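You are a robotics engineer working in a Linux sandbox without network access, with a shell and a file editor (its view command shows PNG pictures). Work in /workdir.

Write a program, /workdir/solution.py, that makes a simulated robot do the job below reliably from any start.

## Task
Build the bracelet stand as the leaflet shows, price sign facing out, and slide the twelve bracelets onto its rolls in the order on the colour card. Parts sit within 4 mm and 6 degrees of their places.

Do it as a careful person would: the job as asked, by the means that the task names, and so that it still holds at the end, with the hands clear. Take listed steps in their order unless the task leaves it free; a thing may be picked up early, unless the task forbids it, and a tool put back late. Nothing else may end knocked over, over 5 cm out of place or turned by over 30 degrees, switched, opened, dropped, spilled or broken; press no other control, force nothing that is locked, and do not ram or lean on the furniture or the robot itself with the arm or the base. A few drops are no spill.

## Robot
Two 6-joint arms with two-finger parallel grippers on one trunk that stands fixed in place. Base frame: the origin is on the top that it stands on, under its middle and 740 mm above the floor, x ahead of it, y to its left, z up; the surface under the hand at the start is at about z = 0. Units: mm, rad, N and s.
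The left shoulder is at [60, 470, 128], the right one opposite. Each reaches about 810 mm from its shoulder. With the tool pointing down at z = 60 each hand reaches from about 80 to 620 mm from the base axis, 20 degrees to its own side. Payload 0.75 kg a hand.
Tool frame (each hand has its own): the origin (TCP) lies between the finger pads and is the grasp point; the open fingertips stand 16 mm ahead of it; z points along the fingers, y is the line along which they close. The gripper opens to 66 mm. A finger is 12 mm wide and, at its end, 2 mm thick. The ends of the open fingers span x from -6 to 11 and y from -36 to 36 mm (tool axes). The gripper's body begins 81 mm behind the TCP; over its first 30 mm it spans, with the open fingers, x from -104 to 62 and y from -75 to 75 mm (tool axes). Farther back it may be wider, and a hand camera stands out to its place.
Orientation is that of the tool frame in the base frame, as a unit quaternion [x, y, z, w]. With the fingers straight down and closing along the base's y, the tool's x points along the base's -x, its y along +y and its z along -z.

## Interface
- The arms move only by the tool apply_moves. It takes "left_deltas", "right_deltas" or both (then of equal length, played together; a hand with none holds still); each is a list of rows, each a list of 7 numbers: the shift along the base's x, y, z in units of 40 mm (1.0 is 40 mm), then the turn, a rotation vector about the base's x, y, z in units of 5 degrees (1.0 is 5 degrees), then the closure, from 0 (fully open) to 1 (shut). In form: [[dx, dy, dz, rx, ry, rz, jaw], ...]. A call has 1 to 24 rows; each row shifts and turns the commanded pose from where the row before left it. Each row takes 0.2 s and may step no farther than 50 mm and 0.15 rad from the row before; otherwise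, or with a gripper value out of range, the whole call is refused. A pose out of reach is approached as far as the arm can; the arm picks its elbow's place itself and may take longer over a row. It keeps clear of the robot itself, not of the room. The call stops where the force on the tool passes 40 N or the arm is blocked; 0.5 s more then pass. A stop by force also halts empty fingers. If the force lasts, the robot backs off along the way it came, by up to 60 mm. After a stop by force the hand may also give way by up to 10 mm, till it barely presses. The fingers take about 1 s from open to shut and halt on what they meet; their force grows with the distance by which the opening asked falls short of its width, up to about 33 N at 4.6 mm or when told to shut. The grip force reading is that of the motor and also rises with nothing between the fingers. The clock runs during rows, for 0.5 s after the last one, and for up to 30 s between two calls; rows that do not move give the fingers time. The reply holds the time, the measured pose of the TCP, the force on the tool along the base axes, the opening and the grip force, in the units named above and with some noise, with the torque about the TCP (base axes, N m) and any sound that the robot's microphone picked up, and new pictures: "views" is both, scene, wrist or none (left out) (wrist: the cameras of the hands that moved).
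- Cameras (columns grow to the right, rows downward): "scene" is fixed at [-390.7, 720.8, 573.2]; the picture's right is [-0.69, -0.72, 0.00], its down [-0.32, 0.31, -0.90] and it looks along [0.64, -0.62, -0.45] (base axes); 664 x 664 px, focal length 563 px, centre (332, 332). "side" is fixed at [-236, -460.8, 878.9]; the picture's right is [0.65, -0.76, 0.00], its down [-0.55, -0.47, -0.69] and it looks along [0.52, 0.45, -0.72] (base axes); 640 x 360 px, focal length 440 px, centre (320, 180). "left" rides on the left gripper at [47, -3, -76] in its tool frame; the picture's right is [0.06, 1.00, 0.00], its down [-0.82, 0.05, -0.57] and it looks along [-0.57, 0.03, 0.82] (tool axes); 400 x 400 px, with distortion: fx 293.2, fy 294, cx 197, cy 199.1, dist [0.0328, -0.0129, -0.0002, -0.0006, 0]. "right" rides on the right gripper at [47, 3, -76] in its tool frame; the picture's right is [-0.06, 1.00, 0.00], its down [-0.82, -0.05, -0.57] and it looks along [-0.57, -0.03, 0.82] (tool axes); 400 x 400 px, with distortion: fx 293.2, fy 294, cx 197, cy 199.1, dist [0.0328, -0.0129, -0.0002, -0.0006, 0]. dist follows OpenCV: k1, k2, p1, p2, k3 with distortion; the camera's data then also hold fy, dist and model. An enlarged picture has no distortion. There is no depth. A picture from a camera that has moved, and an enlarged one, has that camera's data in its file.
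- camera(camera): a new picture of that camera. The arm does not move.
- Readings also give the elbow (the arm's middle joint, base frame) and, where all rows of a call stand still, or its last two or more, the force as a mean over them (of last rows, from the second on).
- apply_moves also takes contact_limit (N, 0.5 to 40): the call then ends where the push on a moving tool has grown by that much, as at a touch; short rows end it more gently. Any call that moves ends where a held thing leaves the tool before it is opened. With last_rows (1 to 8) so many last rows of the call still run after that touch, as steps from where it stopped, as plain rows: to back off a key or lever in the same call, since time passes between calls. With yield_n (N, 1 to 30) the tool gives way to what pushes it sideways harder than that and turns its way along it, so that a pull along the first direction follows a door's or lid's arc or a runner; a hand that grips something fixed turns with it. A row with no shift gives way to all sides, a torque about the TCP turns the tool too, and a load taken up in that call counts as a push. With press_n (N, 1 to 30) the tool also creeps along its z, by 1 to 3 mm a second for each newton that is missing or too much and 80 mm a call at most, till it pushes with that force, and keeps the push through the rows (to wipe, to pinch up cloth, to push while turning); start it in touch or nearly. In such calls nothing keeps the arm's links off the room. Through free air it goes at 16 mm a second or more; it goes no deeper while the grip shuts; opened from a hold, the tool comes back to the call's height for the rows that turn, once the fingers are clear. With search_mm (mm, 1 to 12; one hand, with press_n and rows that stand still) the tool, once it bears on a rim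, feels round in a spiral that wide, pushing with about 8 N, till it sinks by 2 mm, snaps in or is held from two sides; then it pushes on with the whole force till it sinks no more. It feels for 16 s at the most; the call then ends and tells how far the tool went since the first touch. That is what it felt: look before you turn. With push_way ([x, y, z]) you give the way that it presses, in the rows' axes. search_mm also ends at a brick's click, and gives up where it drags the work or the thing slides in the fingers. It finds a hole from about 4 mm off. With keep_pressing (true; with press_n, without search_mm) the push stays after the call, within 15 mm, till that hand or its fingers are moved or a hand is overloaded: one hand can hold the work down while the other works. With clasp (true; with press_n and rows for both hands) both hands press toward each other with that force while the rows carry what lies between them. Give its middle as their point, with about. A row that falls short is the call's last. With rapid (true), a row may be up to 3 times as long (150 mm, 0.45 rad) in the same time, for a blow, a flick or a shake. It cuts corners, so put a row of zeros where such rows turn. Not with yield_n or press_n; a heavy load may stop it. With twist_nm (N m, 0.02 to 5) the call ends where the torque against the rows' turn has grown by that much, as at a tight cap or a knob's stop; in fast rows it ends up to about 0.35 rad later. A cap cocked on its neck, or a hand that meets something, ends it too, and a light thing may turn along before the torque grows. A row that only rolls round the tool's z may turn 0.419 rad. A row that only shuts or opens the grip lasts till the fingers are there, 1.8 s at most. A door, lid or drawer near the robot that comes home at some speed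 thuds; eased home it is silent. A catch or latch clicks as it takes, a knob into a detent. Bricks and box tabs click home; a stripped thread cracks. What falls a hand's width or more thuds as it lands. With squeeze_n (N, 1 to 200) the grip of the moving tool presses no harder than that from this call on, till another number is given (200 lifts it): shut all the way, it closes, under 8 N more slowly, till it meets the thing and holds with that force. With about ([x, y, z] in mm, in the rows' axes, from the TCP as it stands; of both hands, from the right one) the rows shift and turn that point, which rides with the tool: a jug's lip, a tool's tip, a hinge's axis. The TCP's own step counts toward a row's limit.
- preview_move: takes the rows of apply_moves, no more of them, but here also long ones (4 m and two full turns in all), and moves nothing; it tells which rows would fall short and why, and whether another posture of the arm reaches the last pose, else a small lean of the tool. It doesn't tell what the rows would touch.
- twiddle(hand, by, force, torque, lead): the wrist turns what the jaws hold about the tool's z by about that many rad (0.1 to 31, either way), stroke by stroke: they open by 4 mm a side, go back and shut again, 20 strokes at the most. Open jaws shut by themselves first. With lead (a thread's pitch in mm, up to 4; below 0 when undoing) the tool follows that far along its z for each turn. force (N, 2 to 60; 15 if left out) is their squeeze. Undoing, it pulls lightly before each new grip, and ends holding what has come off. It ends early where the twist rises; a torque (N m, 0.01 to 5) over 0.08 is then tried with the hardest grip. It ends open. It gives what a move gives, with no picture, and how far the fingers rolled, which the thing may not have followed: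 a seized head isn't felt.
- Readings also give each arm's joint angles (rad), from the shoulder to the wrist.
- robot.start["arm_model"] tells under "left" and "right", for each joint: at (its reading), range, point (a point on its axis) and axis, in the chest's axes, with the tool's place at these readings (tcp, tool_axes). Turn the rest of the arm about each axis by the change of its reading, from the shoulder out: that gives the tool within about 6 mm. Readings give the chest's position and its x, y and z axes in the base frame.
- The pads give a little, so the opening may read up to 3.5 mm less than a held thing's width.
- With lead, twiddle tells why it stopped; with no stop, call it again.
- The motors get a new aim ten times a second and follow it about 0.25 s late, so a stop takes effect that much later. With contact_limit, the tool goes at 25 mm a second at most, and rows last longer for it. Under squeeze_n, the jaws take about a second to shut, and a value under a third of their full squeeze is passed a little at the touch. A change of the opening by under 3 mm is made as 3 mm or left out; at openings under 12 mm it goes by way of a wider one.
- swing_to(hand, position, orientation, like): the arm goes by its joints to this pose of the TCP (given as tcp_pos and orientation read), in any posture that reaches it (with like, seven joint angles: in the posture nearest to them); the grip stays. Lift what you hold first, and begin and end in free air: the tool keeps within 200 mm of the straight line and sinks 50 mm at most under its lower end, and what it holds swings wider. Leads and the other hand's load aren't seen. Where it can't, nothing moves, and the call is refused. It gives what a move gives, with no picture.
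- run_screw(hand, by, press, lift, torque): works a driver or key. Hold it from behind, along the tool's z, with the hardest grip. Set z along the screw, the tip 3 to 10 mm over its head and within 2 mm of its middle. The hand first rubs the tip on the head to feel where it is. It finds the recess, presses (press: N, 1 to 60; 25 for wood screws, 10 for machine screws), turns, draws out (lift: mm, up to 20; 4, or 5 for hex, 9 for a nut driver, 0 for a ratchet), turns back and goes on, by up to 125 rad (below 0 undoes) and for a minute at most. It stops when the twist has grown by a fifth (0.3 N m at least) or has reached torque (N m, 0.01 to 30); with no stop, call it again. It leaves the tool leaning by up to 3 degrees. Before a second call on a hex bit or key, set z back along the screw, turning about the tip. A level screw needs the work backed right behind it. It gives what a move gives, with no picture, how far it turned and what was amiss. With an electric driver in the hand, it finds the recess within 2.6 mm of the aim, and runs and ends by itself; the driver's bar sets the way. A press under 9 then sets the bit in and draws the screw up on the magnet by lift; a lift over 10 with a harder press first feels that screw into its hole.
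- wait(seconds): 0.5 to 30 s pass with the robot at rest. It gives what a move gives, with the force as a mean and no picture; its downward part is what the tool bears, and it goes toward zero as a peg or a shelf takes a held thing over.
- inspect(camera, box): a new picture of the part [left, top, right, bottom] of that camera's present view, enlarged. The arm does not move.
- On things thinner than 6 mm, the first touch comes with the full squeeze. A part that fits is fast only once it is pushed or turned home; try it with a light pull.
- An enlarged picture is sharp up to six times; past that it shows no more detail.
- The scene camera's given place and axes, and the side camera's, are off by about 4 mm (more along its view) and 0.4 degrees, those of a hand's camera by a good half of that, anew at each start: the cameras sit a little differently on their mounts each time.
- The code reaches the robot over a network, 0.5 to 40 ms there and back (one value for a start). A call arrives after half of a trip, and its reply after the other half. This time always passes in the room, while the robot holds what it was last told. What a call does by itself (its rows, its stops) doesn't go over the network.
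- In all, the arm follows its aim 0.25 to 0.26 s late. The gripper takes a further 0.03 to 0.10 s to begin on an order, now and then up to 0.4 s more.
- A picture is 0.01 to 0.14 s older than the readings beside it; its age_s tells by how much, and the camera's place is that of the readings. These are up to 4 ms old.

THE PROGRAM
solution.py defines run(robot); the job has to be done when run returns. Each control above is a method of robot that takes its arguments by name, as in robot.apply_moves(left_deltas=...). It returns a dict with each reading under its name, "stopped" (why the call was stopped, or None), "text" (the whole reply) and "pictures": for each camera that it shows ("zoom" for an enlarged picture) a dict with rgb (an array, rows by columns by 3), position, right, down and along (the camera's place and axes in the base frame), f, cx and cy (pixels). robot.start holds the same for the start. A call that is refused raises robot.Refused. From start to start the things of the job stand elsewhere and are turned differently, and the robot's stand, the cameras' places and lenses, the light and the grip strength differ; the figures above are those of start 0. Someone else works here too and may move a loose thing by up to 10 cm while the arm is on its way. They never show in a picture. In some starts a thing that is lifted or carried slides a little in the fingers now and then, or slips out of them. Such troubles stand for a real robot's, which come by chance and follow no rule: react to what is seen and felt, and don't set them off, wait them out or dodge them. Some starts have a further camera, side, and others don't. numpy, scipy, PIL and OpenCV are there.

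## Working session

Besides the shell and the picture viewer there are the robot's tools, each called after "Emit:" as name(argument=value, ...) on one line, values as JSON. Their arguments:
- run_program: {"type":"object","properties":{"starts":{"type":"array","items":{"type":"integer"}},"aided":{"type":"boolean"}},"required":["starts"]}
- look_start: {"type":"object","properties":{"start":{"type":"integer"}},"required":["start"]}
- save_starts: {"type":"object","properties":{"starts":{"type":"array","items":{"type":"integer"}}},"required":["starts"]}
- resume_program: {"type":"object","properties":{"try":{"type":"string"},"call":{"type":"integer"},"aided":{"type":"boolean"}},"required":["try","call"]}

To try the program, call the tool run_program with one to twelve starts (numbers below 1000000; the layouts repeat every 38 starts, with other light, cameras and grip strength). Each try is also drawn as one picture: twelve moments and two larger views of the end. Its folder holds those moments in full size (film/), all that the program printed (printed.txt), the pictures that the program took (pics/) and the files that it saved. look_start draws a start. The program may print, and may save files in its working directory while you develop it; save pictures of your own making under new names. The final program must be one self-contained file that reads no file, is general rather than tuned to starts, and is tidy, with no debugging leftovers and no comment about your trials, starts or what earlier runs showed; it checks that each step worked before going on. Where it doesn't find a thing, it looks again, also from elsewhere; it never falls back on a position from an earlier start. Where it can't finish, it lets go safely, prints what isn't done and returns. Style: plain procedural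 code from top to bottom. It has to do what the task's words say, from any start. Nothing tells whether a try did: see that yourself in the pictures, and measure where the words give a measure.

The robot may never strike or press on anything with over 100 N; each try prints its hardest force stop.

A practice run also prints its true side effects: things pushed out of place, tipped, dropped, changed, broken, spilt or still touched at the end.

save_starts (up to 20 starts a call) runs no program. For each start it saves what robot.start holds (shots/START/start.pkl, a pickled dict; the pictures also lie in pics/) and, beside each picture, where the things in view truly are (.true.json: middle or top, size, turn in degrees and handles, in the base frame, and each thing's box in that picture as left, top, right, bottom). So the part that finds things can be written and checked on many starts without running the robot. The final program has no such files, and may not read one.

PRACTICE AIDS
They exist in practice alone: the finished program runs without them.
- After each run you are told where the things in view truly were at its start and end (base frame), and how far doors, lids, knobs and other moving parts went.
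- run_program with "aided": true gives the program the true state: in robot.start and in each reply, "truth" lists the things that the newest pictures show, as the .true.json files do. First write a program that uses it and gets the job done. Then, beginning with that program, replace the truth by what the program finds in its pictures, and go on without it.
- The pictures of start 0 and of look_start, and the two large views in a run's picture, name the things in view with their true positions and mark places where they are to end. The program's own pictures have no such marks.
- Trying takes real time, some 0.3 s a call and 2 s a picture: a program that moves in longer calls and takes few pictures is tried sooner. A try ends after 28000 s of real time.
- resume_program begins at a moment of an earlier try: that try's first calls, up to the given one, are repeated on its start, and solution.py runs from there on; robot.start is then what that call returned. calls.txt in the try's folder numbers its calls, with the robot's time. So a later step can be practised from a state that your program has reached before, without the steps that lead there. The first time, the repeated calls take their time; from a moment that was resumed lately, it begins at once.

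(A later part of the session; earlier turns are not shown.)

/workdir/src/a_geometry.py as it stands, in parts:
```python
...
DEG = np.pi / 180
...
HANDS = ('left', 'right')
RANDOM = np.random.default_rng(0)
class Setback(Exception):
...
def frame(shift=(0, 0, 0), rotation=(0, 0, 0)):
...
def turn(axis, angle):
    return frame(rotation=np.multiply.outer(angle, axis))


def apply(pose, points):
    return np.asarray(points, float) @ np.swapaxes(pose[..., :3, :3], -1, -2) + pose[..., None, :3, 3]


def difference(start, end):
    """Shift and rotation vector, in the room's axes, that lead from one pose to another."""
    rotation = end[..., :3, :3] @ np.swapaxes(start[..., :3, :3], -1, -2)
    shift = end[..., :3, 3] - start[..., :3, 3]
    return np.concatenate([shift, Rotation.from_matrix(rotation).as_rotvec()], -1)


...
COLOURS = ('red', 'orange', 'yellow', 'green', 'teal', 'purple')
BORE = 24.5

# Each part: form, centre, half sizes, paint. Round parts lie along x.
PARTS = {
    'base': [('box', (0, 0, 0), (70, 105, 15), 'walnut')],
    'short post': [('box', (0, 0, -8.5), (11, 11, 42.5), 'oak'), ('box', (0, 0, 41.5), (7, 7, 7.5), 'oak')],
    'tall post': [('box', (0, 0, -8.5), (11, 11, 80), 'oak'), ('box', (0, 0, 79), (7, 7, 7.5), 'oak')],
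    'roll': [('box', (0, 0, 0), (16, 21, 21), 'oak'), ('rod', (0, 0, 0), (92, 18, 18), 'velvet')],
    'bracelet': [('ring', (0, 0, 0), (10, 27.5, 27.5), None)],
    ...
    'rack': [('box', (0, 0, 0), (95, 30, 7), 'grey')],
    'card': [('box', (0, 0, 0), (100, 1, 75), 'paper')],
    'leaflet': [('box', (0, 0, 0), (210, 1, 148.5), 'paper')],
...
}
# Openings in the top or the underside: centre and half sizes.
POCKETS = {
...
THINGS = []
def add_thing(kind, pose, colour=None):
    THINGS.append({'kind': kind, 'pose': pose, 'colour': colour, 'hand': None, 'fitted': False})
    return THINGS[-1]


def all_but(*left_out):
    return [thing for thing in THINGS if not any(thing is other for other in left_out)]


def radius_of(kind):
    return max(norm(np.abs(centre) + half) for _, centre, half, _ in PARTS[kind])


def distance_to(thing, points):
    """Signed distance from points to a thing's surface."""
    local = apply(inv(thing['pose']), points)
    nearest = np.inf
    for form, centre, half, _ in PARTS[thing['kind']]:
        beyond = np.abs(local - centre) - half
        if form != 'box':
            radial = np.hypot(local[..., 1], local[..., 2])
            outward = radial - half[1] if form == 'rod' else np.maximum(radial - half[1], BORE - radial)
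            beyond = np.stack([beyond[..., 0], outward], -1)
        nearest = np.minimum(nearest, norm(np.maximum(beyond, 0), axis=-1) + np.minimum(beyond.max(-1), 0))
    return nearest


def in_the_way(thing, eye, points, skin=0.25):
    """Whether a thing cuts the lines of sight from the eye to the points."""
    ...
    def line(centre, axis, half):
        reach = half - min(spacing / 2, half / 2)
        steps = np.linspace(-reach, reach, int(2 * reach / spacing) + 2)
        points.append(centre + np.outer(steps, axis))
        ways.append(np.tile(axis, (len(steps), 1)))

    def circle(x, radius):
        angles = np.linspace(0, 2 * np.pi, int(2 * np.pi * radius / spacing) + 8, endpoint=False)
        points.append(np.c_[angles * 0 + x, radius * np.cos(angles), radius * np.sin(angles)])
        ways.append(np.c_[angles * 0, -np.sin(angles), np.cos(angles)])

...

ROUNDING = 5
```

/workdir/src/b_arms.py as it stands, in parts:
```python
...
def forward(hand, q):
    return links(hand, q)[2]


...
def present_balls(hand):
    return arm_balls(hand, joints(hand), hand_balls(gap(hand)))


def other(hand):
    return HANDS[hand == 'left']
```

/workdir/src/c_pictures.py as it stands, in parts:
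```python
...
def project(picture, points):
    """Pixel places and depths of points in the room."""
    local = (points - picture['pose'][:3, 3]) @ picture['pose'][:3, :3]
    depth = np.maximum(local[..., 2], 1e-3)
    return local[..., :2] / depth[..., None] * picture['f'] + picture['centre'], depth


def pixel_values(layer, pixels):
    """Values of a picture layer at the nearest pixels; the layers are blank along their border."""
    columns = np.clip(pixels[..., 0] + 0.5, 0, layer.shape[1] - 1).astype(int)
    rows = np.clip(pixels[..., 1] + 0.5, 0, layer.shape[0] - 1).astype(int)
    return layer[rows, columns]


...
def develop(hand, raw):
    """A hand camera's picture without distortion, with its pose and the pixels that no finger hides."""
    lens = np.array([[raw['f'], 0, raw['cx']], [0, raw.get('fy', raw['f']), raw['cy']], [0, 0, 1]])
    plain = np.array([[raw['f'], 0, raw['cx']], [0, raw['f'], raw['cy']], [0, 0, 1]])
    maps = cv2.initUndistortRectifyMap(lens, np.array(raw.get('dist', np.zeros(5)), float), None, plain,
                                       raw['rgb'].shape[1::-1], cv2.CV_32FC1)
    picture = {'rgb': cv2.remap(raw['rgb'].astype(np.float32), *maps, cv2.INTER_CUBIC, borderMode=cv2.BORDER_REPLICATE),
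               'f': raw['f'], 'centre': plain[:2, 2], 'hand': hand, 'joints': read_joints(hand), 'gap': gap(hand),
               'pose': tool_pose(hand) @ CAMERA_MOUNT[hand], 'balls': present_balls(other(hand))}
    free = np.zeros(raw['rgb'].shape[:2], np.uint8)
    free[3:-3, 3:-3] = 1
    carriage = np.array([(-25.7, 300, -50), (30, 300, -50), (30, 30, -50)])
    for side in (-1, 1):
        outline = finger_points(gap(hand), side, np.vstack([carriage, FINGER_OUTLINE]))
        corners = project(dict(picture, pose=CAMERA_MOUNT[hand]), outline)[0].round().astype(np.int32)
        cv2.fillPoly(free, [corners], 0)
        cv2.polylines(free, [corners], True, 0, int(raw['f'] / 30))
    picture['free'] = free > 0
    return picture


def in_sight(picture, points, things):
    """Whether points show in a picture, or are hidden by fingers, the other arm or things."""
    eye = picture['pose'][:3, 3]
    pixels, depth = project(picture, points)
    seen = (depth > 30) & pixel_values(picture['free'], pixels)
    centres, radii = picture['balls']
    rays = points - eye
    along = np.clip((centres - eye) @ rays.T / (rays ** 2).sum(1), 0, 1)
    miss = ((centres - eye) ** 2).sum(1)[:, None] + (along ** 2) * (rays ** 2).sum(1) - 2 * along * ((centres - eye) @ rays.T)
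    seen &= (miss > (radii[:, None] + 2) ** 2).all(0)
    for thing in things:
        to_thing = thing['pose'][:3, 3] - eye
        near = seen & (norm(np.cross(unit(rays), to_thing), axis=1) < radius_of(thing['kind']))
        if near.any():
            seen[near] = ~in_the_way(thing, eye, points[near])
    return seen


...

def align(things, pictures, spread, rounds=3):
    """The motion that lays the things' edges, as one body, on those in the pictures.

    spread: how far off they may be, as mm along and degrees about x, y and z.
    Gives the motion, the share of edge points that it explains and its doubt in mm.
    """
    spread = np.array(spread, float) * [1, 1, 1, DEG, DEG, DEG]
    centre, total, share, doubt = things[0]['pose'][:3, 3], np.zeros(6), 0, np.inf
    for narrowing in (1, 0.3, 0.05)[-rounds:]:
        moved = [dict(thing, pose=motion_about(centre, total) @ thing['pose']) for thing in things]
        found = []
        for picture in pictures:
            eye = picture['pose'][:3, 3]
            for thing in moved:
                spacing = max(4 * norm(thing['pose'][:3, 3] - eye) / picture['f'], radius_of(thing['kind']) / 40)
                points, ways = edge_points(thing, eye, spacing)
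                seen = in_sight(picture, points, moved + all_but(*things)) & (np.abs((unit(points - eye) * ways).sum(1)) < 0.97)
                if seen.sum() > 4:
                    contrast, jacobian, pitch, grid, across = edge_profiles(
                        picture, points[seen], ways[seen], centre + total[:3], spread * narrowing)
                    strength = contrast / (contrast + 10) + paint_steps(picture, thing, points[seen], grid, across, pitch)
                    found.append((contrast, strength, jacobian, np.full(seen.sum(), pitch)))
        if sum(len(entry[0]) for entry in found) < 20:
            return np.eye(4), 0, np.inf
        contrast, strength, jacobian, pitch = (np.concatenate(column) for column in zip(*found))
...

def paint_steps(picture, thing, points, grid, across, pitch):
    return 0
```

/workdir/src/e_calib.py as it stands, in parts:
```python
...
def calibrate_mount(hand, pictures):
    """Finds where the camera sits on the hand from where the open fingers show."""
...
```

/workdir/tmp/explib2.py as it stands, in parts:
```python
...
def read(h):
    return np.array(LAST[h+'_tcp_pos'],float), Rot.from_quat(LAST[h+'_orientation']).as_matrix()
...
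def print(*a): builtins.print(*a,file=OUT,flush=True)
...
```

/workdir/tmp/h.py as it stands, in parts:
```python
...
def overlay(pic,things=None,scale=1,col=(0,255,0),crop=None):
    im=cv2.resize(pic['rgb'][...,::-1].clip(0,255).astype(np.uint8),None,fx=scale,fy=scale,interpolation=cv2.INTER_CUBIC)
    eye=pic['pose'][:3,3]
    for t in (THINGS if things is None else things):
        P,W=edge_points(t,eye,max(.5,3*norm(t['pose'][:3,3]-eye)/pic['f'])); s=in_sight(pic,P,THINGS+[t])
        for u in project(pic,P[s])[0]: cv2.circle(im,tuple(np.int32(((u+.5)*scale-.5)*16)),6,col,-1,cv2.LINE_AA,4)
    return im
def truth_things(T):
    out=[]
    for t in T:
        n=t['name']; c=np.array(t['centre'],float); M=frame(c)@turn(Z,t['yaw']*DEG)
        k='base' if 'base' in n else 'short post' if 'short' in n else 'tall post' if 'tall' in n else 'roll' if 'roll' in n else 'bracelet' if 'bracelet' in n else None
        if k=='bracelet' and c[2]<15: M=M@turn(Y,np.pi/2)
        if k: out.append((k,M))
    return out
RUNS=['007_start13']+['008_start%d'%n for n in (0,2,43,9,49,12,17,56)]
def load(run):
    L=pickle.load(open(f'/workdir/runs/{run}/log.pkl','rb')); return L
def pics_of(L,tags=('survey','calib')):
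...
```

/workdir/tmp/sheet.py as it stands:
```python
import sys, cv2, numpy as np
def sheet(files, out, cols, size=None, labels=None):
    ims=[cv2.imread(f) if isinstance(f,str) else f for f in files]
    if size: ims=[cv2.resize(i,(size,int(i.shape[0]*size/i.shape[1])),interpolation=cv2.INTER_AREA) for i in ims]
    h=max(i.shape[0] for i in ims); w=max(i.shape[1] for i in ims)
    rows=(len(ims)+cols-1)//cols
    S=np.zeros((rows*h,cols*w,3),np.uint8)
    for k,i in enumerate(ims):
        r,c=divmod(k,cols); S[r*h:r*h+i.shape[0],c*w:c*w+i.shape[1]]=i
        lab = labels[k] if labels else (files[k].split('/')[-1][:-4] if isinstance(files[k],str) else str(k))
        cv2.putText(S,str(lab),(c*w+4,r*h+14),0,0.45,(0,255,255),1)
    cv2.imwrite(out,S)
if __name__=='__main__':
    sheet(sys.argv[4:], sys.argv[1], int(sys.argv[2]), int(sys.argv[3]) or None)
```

```bash
cd /workdir; sed -i '/matplotlib/d' tmp/t4.py; timeout 550 python3 tmp/t4.py 2>&1 | tail -12
cat > tmp/t5.py <<'EOF'
import pickle,numpy as np,cv2,sys
sys.path.insert(0,'/workdir/tmp'); from sheet import sheet
S=pickle.load(open('/workdir/tmp/cols.pkl','rb'))
ims=[];labs=[]
for ks in (['bracelet'],['base'],['short post','tall post','block'],['rest']):
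    px=np.vstack([s[3] for s in S if s[2] in ks]); ref=np.vstack([np.tile(s[4],(len(s[3]),1)) for s in S if s[2] in ks])
    l=np.log(px.clip(0)+6); a=l[:,0]-l[:,1]-ref[:,0]; b=l[:,2]-l[:,1]-ref[:,1]; v=l[:,1]-ref[:,2]
    rng=2. if ks==['bracelet'] else .8
    for X,Y,ry in ((a,b,rng),(a-b if rng<1 else a,v+.8,2)):
        im=np.full((400,400,3),255,np.uint8)
        for t in np.arange(-2,2.01,.5 if rng>1 else .2):
            x=int(200+t/rng*200); cv2.line(im,(x,0),(x,400),(225,225,225),1); cv2.putText(im,'%.1f'%t,(x,395),0,.3,(0,0,0))
        for t in np.arange(-2,2.01,.5 if ry>1 else .2):
            y=int(200-t/ry*200); cv2.line(im,(0,y),(400,y),(225,225,225),1); cv2.putText(im,'%.1f'%(t-(.8 if Y is not b else 0)),(0,y),0,.3,(0,0,0))
        x=(200+X/rng*200).astype(int).clip(0,399); y=(200-Y/ry*200).astype(int).clip(0,399); im[y,x]=px[:,::-1].clip(0,225)
        ims.append(im); labs.append('')
sheet(ims[0::2]+ims[1::2],'/workdir/tmp/a.png',4,400,labs)
EOF
python3 tmp/t5.py
```

```text
007_start13 {'left': array([ 0.17, -0.31,  5.05], dtype=float32), 'right': array([ 0.17, -0.29,  5.06], dtype=float32)}
008_start0 {'left': array([ 0.16, -0.35,  5.02], dtype=float32), 'right': array([ 0.15, -0.33,  5.02], dtype=float32)}
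008_start2 {'left': array([ 0.14, -0.31,  4.99], dtype=float32), 'right': array([ 0.17, -0.32,  5.01], dtype=float32)}
008_start43 {'left': array([ 0.14, -0.27,  5.06], dtype=float32), 'right': array([ 0.1 , -0.24,  4.84], dtype=float32)}
008_start9 {'left': array([ 0.13, -0.25,  5.11], dtype=float32), 'right': array([ 0.11, -0.22,  5.07], dtype=float32)}
008_start49 {'left': array([ 0.17, -0.29,  5.1 ], dtype=float32), 'right': array([ 0.13, -0.27,  5.11], dtype=float32)}
008_start12 {'left': array([ 0.16, -0.31,  5.07], dtype=float32), 'right': array([ 0.15, -0.31,  5.05], dtype=float32)}
008_start17 {'left': array([ 0.13, -0.27,  5.09], dtype=float32), 'right': array([ 0.09, -0.24,  5.21], dtype=float32)}
008_start56 {'left': array([ 0.15, -0.25,  5.53], dtype=float32), 'right': array([ 0.19, -0.31,  4.97], dtype=float32)}
```

View /workdir/tmp/a.png

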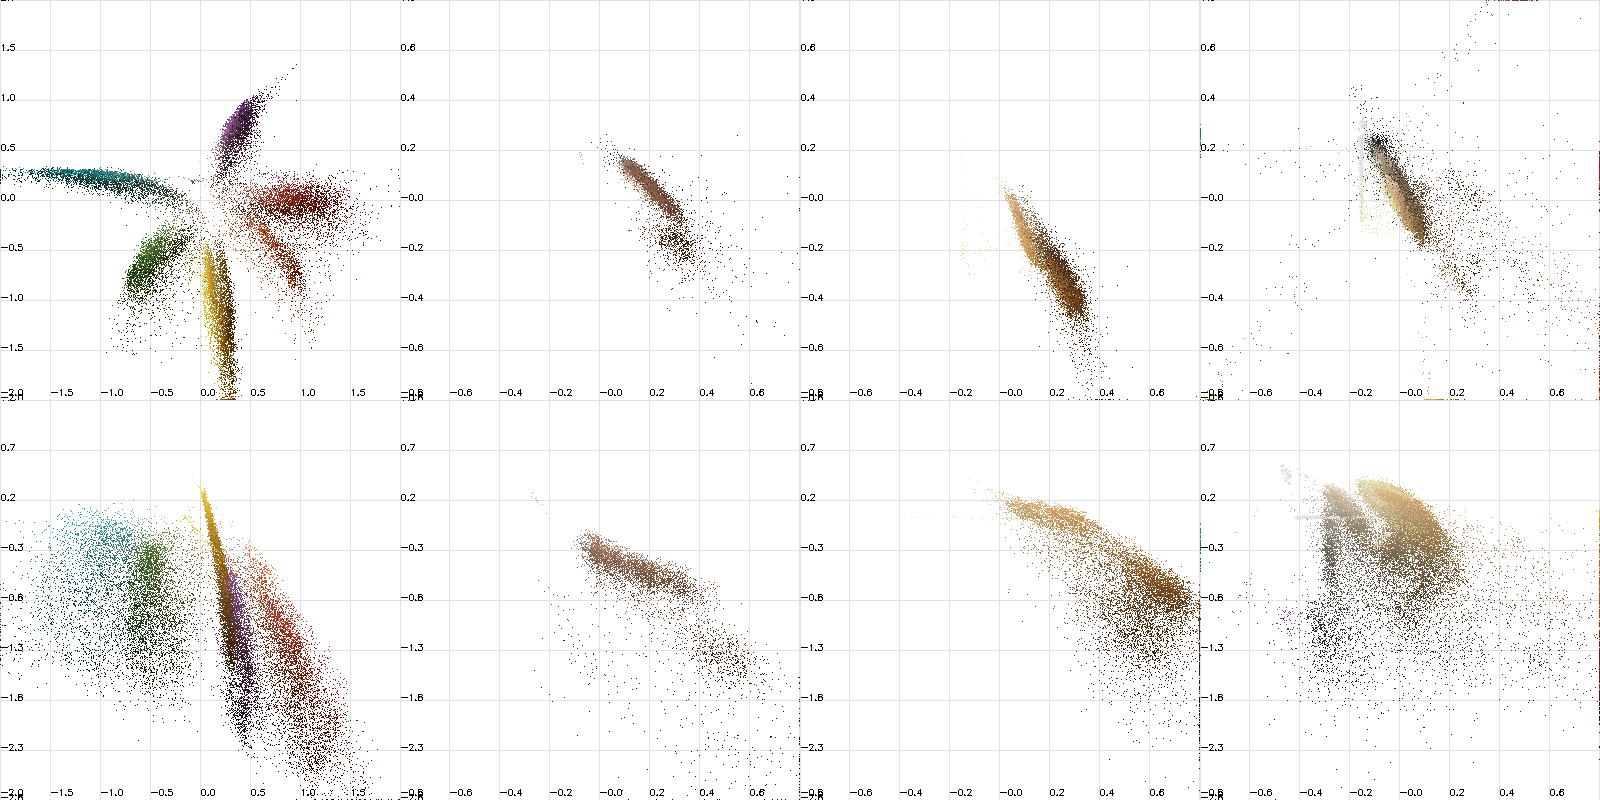

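```bash
cd /workdir; python3 - <<'EOF'
s=open('src/c_pictures.py').read()
i=s.index("def paint_steps")
s=s[:i]+'''def paint_steps(picture, thing, points, grid, across, pitch):
    """Along a thing's outline: how sharply its own paint gives way to another."""
    eye = picture['pose'][:3, 3]
    aside = np.c_[across, np.zeros(len(across))] @ picture['pose'][:3, :3].T
    before, after = (in_the_way(thing, eye, eye + 3 * (points + side * aside - eye), 0) for side in (-1, 1))
    own = pixel_values(np.max([paint(picture, name) for name in paints_of(thing)], 0), grid)
    width = max(0.7, 1.5 / pitch)
    rise = gaussian_filter1d(own, width, axis=1, order=1) * width * 2.5
    return rise * (after * 1.0 - before)[:, None] * pixel_values(picture['free'], grid)
'''
s=s.replace('''def in_sight(picture''','''TABLE_TINT = {}
HUES = {'red': (0, 19, 0.5), 'orange': (-37, 17, 0.6), 'yellow': (-84, 20, 0.55),
        'green': (-135, 32, 0.33), 'teal': (168, 26, 0.33), 'purple': (66, 30, 0.45)}


def tints(rgb):
    """Redness, blueness and brightness on a log scale."""
    red, green, blue = np.moveaxis(np.log(rgb.clip(0) + 6), -1, 0)
    return np.stack([red - green, blue - green, green])


def measure_table_tint(hand, pictures):
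    rgb = np.vstack([picture['rgb'][picture['free']][::5] for picture in pictures])
    wood = (rgb.max(1) < 248) & (rgb.min(1) > 40) & (rgb[:, 0] > 1.25 * rgb[:, 2]) & (rgb[:, 1] > 0.7 * rgb[:, 0])
    TABLE_TINT[hand] = np.r_[np.median(tints(rgb[wood]), 1)[:2], np.median(tints(rgb)[2])]


def paint(picture, name):
    """How much, from 0 to 1, each pixel looks like a paint. Colours are judged against the table's."""
    def above(value, level, softness):
        return np.clip(0.5 + (value - level) / softness, 0, 1)

    layers = picture['paints']
    if not layers:
        red, blue, light = tints(cv2.GaussianBlur(picture['rgb'], (0, 0), 0.7)) - TABLE_TINT[picture['hand']][:, None, None]
        hue, vivid, warm, ruddy = np.arctan2(blue, red) / DEG, np.hypot(red, blue), red - blue, 2 * red + blue
        for colour, (middle, width, least) in HUES.items():
            layers[colour] = above(width, np.abs((hue - middle + 180) % 360 - 180), 8) * above(vivid, least, 0.2)
        layers['coloured'] = np.max(list(layers.values()), 0)
        plain = 1 - layers['coloured']
        layers['walnut'] = plain * above(ruddy, 0.24 + 0.15 * warm.clip(0), 0.1) * above(-0.1, light, 0.2)
        layers['oak'] = (plain - layers['walnut']) * above(warm, np.clip(0.15 - 0.35 * light, 0.08, 0.3), 0.15)
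        neutral = plain * above(-0.13, warm, 0.1) * above(0.2, ruddy, 0.1)
        layers['velvet'] = neutral * above(-0.8, light, 0.3)
        layers['pale'] = neutral * above(light, -1.1, 0.3) * np.where(picture['rgb'][..., 1] > 250, 0.5, 1)
    return layers[name]


def paints_of(thing):
    return [name or thing['colour'] for _, _, _, name in PARTS[thing['kind']]]


def in_sight(picture''').replace("'balls': present_balls(other(hand))}","'balls': present_balls(other(hand)), 'paints': {}}")
open('src/c_pictures.py','w').write(s)
s=open('src/a_geometry.py').read()
s=s.replace("'grey')","'pale')").replace("'paper')","'pale')")
open('src/a_geometry.py','w').write(s)
EOF
cat >> tmp/h.py <<'EOF'
PC={'red':(0,0,255),'orange':(0,128,255),'yellow':(0,255,255),'green':(0,200,0),'teal':(255,255,0),'purple':(255,0,200),'walnut':(60,40,150),'oak':(60,140,190),'velvet':(150,0,0),'pale':(255,255,255)}
def paintview(p):
    im=sum(paint(p,k)[...,None]*np.array(c) for k,c in PC.items())
    return (im*p['free'][...,None]+40*~p['free'][...,None]).clip(0,255).astype(np.uint8)
EOF
cat > tmp/t6.py <<'EOF'
exec(open('/workdir/tmp/h.py').read())
DATA=pickle.load(open('/workdir/tmp/cal3.pkl','rb')); ims=[]
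for run in RUNS[1:9]:
    L=load(run); CAMERA_MOUNT.update(DATA[run][2]); P=pics_of(L,('survey',))
    for h in HANDS: measure_table_tint(h,[p for p in P if p['hand']==h])
    ims+=[paintview(P[10]),paintview(P[3])]
sheet(ims,'/workdir/tmp/a.png',4,400)
EOF
python3 tmp/t6.py
```

```text
(no output)
```

View /workdir/tmp/a.png

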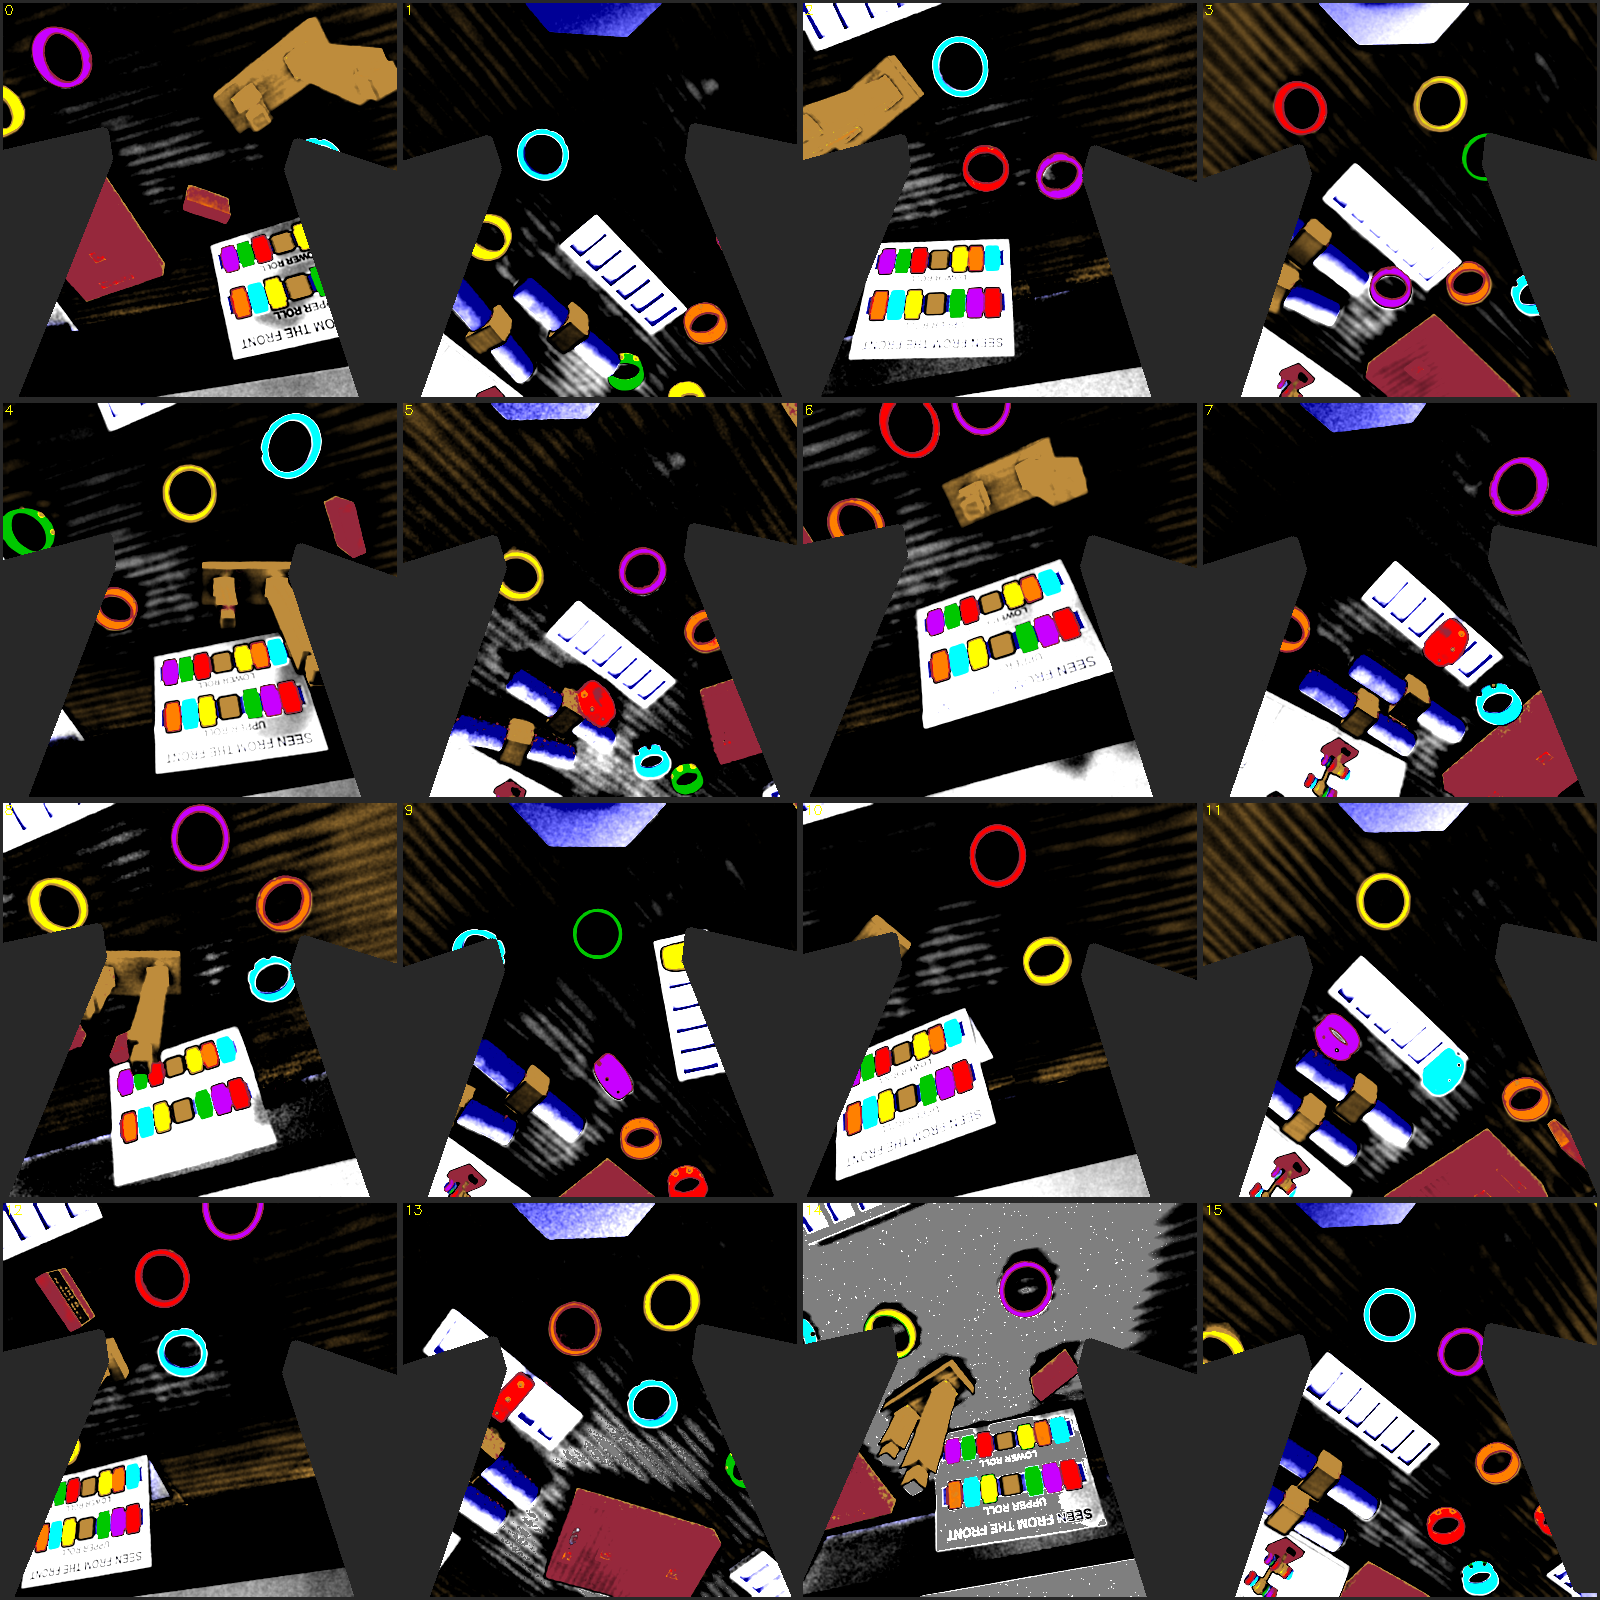

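```bash
cd /workdir; python3 - <<'EOF'
s=open('src/c_pictures.py').read()
s=s.replace("above(-0.8, light, 0.3)","above(-0.5, light, 0.25)").replace("above(light, -1.1, 0.3)","above(light, -0.95, 0.3)")
open('src/c_pictures.py','w').write(s)
s=open('src/a_geometry.py').read()
s=s.replace("""    'card': [('box', (0, 0, 0), (100, 1, 75), 'pale')],
""","""    'card': [('box', (0, 0, 0), (100, 1, 75), 'pale')] + [('box', bar, (9, 1, 18), 'coloured') for bar in CARD_BARS],
""")
s=s.replace("""BORE = 24.5
""","""BORE = 24.5
ROUNDING = 5
CARD_BARS = [(x, 0, z) for z in (-49, 12.5) for x in (-74.5, -52, -29, 29, 52, 74.5)]
""").replace("\n\nROUNDING = 5\n","\n",1) if 0 else s.replace("\n\n\nROUNDING = 5\n","\n").replace("""BORE = 24.5
""","""BORE = 24.5
ROUNDING = 5
CARD_BARS = [(x, 0, z) for z in (-49, 12.5) for x in (-74.5, -52, -29, 29, 52, 74.5)]
""")
s=s.replace("""# Openings in""","""IN_HOLDER = {'holder': (0, 0, 0), 'short post': (32, 0, 45), 'tall post': (-32, 0, 82.5)}
PARTS['full holder'] = [(form, np.add(centre, place), half, name)
                        for kind, place in IN_HOLDER.items() for form, centre, half, name in PARTS[kind]]
# The ways in which a thing can rest on the table.
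LYING, LEANING = turn(Y, 90 * DEG), turn(X, -30 * DEG)
RESTS = {
    'base': [frame(15 * Z)],
    'full holder': [frame(12 * Z)],
    'short post': [frame(11 * Z) @ LYING, frame(57 * Z)],
    'tall post': [frame(11 * Z) @ LYING, frame(94.5 * Z)],
    'roll': [frame(21 * Z)],
    'bracelet': [frame(10 * Z) @ LYING, frame(29 * Z)],
    'sign': [frame(22.5 * Z), frame(8 * Z) @ turn(X, 90 * DEG), frame(30 * Z) @ LYING],
    'rack': [frame(7 * Z)],
    'card': [frame(65 * Z) @ LEANING],
    'leaflet': [frame(128.6 * Z) @ LEANING],
}
# Openings in""")
s=s.replace("""def distance_to(""","""def corners_of(form, centre, half):
    angles = np.arange(12) * np.pi / 6
    section = np.c_[np.cos(angles), np.sin(angles)] if form != 'box' else np.array([(1, 1), (1, -1), (-1, 1), (-1, -1)])
    return centre + np.array([(x, y, z) for x in (-1, 0, 1) for y, z in section]) * half


def distance_to(""")
open('src/a_geometry.py','w').write(s)
EOF
cat > src/d_find.py <<'EOF'


# ---------------------------------------------------------------- finding things

TABLE_LOW, TABLE_HIGH = np.array([-30, -640]), np.array([720, 640])


def paint_spots(kind, colour):
    """Points scattered through a thing, by the paint that shows there."""
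    sizes = np.array([np.dot(half, np.roll(half, 1)) for _, _, half, _ in PARTS[kind]]) ** 0.5
    spots = {}
    for (_, centre, half, name), count in zip(PARTS[kind], 70 * sizes / sizes.sum()):
        cloud = centre + RANDOM.uniform(-1, 1, (900, 3)) * (np.array(half) - 0.8)
        cloud = cloud[distance_to({'kind': kind, 'pose': np.eye(4)}, cloud) < -0.7][:int(count) + 1]
        spots[name or colour] = np.vstack([spots.get(name or colour, np.zeros((0, 3))), cloud])
    return spots


def evidence(picture, name, known, slack):
    """For each pixel: 1 if it shows a paint that no known thing accounts for, -1 if another, 0 if unsure."""
    layer = cv2.blur(2 * cv2.dilate(paint(picture, name), np.ones((slack, slack), np.uint8)) - 1, (slack, slack))
    covered, owned = np.zeros((2,) + layer.shape, np.uint8)
    for thing in known:
        for form, centre, half, own in PARTS[thing['kind']]:
            pixels, depth = project(picture, apply(thing['pose'], corners_of(form, centre, half)))
            if (depth > 40).sum() > 3:
                hull = cv2.convexHull(pixels[depth > 40].astype(np.int32))
                mask = owned if name == (own or thing['colour']) or thing['kind'] in ('card', 'leaflet', 'foot') else covered
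                cv2.fillConvexPoly(mask, hull, 1)
                cv2.polylines(mask, [hull], True, 1, 2 * slack if mask is owned else 1)
    for pixel, depth, radius in zip(*project(picture, picture['balls'][0]), picture['balls'][1]):
        if depth > 40:
            cv2.circle(owned, tuple(int(v) for v in pixel), int((radius + 5) * picture['f'] / depth), 1, -1)
    return np.where(covered, layer.clip(0), layer) * (picture['free'] & (owned == 0))


def paint_scores(poses, spots, pictures, layers):
    """For each picture and pose, from -1 to 1, how well the spots fall on their paints."""
    points = {name: apply(poses, cloud).astype(np.float32) for name, cloud in spots.items()}
    return np.array([sum(pixel_values(layer[name], project(picture, points[name])[0]).sum(-1) for name in spots)
                     for picture, layer in zip(pictures, layers)]) / sum(map(len, spots.values()))


def on_table(places, rest):
    """Poses from rows of x, y and heading."""
    return frame(places * (1, 1, 0), places * (0, 0, 1)) @ rest


def find(kind, pictures, colour=None, known=None, spread=(5, 5, 0.5, 0.3, 0.3, 6)):
    """The pose of a thing on the table that is not yet known, or None."""
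    spots, size = paint_spots(kind, colour), radius_of(kind)
    known = THINGS if known is None else known
    layers = [{name: evidence(picture, name, known, 5) for name in spots} for picture in pictures]
    main = max(spots, key=lambda name: len(spots[name]))
    best, best_score = None, 0
    for rest in RESTS[kind]:
        seeds = [np.zeros((0, 2))]
        for picture, layer in zip(pictures, layers):
            pixels = np.argwhere(layer[main] > 0.6)[:, ::-1]
            rays = np.c_[(pixels - picture['centre']) / picture['f'], np.ones(len(pixels))] @ picture['pose'][:3, :3].T
            eye = picture['pose'][:3, 3]
            seeds.append((eye + rays * (rest[2, 3] - eye[2]) / np.minimum(rays[:, 2:], -0.01))[:, :2])
        seeds = np.vstack(seeds)
        seeds = np.unique((seeds[((seeds > TABLE_LOW) & (seeds < TABLE_HIGH)).all(1)] / 4).round(), axis=0) * 4
        if len(seeds) < 5:
            continue
        places = np.c_[RANDOM.choice(seeds, 2500), RANDOM.uniform(-np.pi, np.pi, 2500)]
        places[:, :2] += RANDOM.normal(0, size / 2.5, (2500, 2))
        for keep, scatter in ((60, 0.2), (30, 0.1), (10, 0.05), (4, 0.02), (1, 0)):
            scores = paint_scores(on_table(places, rest), spots, pictures, layers).sum(0)
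            places = places[np.argsort(-scores)[:keep]]
            if scatter:
                jitter = RANDOM.normal(0, scatter, (12, keep, 3)) * (size, size, 1.5)
                places = np.vstack([places, (places + jitter).reshape(-1, 3)])
        thing = {'kind': kind, 'colour': colour, 'pose': on_table(places[0], rest)}
        scores = paint_scores(thing['pose'][None], spots, pictures, layers)[:, 0]
        if scores.sum() < 0.3:
            continue
        distances = [norm(picture['pose'][:3, 3] - thing['pose'][:3, 3]) for picture in pictures]
        clearest = np.argmax(scores / np.sqrt(distances))
        motion, share, _ = align([thing], [pictures[clearest]], spread, known)
        score = scores.sum() * share ** 2
        LOG('  find', kind, colour, thing['pose'][:3, 3].round(), 'sum %.2f max %.2f share %.2f' % (scores.sum(), scores.max(), share))
        if share > 0.55 and scores[clearest] > 0.3 and score > best_score:
            best, best_score = motion @ thing['pose'], score
    return best


def LOG(*words):
    pass
EOF
python3 - <<'EOF'
s=open('/workdir/src/c_pictures.py').read()
s=s.replace("def align(things, pictures, spread, rounds=3):","def align(things, pictures, spread, others=None):")
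s=s.replace("for narrowing in (1, 0.3, 0.05)[-rounds:]:","others = all_but(*things) if others is None else others\n    for narrowing in (1, 0.3, 0.05):")
s=s.replace("moved + all_but(*things))","moved + others)")
open('/workdir/src/c_pictures.py','w').write(s)
EOF
cat >> src/e_calib.py <<'EOF'


def sight_base(base, picture):
    """The base's pose as one picture has it, while the arms are not yet calibrated; None if it is unclear."""
    top = apply(base['pose'], [(x, y, 16) for x in (-70, 70) for y in (-105, 0, 105)])
    if in_sight(picture, top, []).sum() < 4:
        return None, 0
    seen = dict(base)
    for spread in ((22, 22, 15, 3, 3, 6), (4, 4, 4, 1.5, 1.5, 1.5)):
        motion, share, _ = align([seen], [picture], spread, [])
        seen['pose'] = motion @ seen['pose']
    return seen['pose'], share


def calibrate_joints(base, pictures):
    """Finds the errors of the joint readings that make all views of the base agree, and the base's pose."""
    sightings = []
    for picture in pictures:
        pose, share = sight_base(base, picture)
        if share > 0.7:
            sightings.append((picture['hand'], picture['joints'], CAMERA_MOUNT[picture['hand']] @ inv(picture['pose']) @ pose))
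    if min(sum(entry[0] == hand for entry in sightings) for hand in HANDS) < 3:
        return False
    columns = {hand: [np.array([entry[k] for entry in sightings if entry[0] == hand]) for k in (1, 2)] for hand in HANDS}
    start = np.r_[base['pose'][:2, 3], np.arctan2(base['pose'][1, 0], base['pose'][0, 0])]

    def misfit(values):
        pose = on_table(start + values[:3] * (1, 1, DEG), RESTS['base'][0])
        errors = values[3:].reshape(2, 6)
        misses = [difference(pose, forward(hand, columns[hand][0] + error * DEG) @ columns[hand][1])
                  for hand, error in zip(HANDS, errors)]
        return np.r_[(np.vstack(misses) / np.repeat([1.5, 0.45 * DEG], 3)).ravel(), (errors / np.repeat([1, 3], 3)).ravel()]

    values = least_squares(misfit, np.zeros(15), loss='soft_l1', max_nfev=40).x
    base['pose'] = on_table(start + values[:3] * (1, 1, DEG), RESTS['base'][0])
    for picture in pictures:
        hand, mount = picture['hand'], CAMERA_MOUNT[picture['hand']]
        JOINT_ERROR[hand] = values[3:].reshape(2, 6)[HANDS.index(hand)] * DEG
        picture['pose'] = forward(hand, picture['joints'] + JOINT_ERROR[hand]) @ mount
    return True


def find_base(pictures):
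    """Adds the base, which may be only roughly placed by the pictures; its openings tell front from back."""
    pose = find('base', pictures, spread=(20, 20, 10, 2, 2, 8))
    if pose is None:
        return None
    level = on_table(np.r_[pose[:2, 3], np.arctan2(pose[1, 0], pose[0, 0])], RESTS['base'][0])
    ways = [{'kind': 'base', 'colour': None, 'pose': level @ turn(Z, angle)} for angle in (0, np.pi)]
    return add_thing('base', max(ways, key=lambda way: sum(sight_base(way, picture)[1] for picture in pictures))['pose'])
EOF
cat > tmp/t7.py <<'EOF'
exec(open('/workdir/tmp/h.py').read())
M0=dict(CAMERA_MOUNT); ims=[]
runs=[r for r in RUNS if len(sys.argv)<2 or r.split('start')[1] in sys.argv[1:]]
if len(runs)==1: LOG=print
for run in runs:
    L=load(run); THINGS.clear(); CAMERA_MOUNT.update(M0); JOINT_ERROR.update({h:np.zeros(6) for h in HANDS}); P=pics_of(L); t0=time.time()
    for h in HANDS:
        S=[p for p in P if p['hand']==h and p['tag']=='survey']; calibrate_mount(h,S[:4]); measure_table_tint(h,S)
        add_thing('foot',frame(SHOULDER[h]*(1,1,0)+10*Z)@LYING)
    add_thing('trunk',LYING)
    P=pics_of(L); S=[p for p in P if p['tag']=='survey']
    base=find_base(S); ok=calibrate_joints(base,P); t1=time.time()
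    for kind,n in (('card',1),('leaflet',1),('full holder',1),('roll',2),('rack',2)):
        for _ in range(n):
            M=find(kind,S)
            if M is None: print('MISSING',kind)
            elif kind=='full holder':
                for k,pl in IN_HOLDER.items(): add_thing(k,M@frame(pl))
            else: add_thing(kind,M)
    for c in COLOURS*2:
        M=find('bracelet',S,c)
        if M is None: print('MISSING',c)
        else: add_thing('bracelet',M,c)
    M=find('sign',S)
    if M is None: print('MISSING sign')
    else: add_thing('sign',M)
    err=[]
    for k,M in truth_things(L[0]['truth']):
        c=min([t for t in THINGS if t['kind']==k],key=lambda t:norm(t['pose'][:3,3]-M[:3,3]),default=None)
        if c is None: continue
        a=np.degrees(np.arccos(min(1,abs(c['pose'][:3,0]@M[:3,0]) if k!='base' else c['pose'][:3,0]@M[:3,0])))
        err.append('%s%.0f/%.0f'%(k[:2],norm(c['pose'][:3,3]-M[:3,3]),a))
    print(run,ok,' '.join(err),'t %.1f %.1f'%(t1-t0,time.time()-t1))
    print('   ',[(t['kind'],*t['pose'][:3,3].round().astype(int).tolist(),round(np.degrees(np.arctan2(t['pose'][1,0],t['pose'][0,0])))) for t in THINGS if t['kind'] in('card','leaflet','sign','rack')])
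    if len(runs)==1: ims=[overlay(p) for p in S[2:]]
if ims: sheet(ims,'/workdir/tmp/a.png',4,400)
EOF
timeout 550 python3 tmp/t7.py
```

```text
MISSING leaflet
MISSING rack
MISSING rack
007_start13 True ba3/0 sh4/0 ro2/0 br3/0 br3/0 br5/0 br4/0 br2/0 br3/0 ta4/0 ro4/0 br3/0 br4/0 br3/0 br2/0 br1/0 t 1.9 4.8
    [('card', 656, 360, 66, -94), ('sign', 598, -347, 23, 6)]
MISSING leaflet
MISSING rack
008_start0 True ba5/0 sh3/0 ro4/0 br6/0 br3/0 br2/0 br4/0 br5/0 br2/0 ta4/0 ro3/0 br3/0 br2/0 br3/0 br4/0 br3/0 t 1.7 4.9
    [('card', 672, 358, 66, -88), ('rack', 290, -152, 7, -90), ('sign', 576, -356, 23, 178)]
MISSING leaflet
MISSING rack
008_start2 True ba4/0 sh3/0 ro5/1 br3/0 br4/0 br3/0 br6/0 br1/0 br4/0 ta3/0 ro6/0 br4/0 br5/0 br3/0 br2/0 br1/0 t 2.0 5.1
    [('card', 634, 166, 67, -106), ('rack', 288, -253, 7, 89), ('sign', 573, -415, 23, 9)]Traceback (most recent call last):
  File "/workdir/tmp/t7.py", line 12, in <module>
    base=find_base(S); ok=calibrate_joints(base,P); t1=time.time()
                          ~~~~~~~~~~~~~~~~^^^^^^^^
  File "/workdir/src/e_calib.py", line 41, in calibrate_joints
    pose, share = sight_base(base, picture)
                  ~~~~~~~~~~^^^^^^^^^^^^^^^
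  File "/workdir/src/e_calib.py", line 27, in sight_base
    top = apply(base['pose'], [(x, y, 16) for x in (-70, 70) for y in (-105, 0, 105)])
                ~~~~^^^^^^^^
TypeError: 'NoneType' object is not subscriptable
```

```bash
cd /workdir; timeout 550 python3 tmp/t7.py 2 | grep -v "find bracelet"; timeout 100 python3 tmp/t7.py 43 2>&1 | head -3
```

```text
  find base None [420. -10.  15.] sum 5.01 max 0.94 share 0.85
  find card None [633. 162.  65.] sum 1.92 max 0.78 share 0.79
  find leaflet None [ 559. -317.  129.] sum 1.39 max 0.55 share 0.43
MISSING leaflet
  find full holder None [392. 178.  12.] sum 3.00 max 0.85 share 0.61
  find roll None [ 368. -321.   21.] sum 2.94 max 0.77 share 0.99
  find roll None [ 454. -312.   21.] sum 2.42 max 0.62 share 0.97
  find rack None [ 291. -250.    7.] sum 3.89 max 1.00 share 0.78
  find rack None [ 623. -147.    7.] sum 3.40 max 0.98 share 0.36
MISSING rack
  find sign None [ 575. -415.   22.] sum 2.97 max 0.83 share 0.50
  find sign None [505. 280.   8.] sum 2.68 max 0.65 share 0.37
  find sign None [ 560. -405.   30.] sum 3.14 max 0.88 share 0.65
008_start2 True ba4/0 sh61/0 ro5/1 br4/0 br4/0 br3/0 br6/0 br1/0 br4/0 ta67/0 ro6/0 br4/0 br5/0 br3/0 br2/0 br1/0 t 2.2 5.2
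    [('card', 634, 166, 67, -106), ('rack', 289, -253, 7, -91), ('sign', 569, -405, 30, -120)]
  find base None [204.  74.  15.] sum 2.96 max 0.89 share 0.89
  find card None [664. 292.  65.] sum 1.48 max 0.78 share 0.54
MISSING card
```

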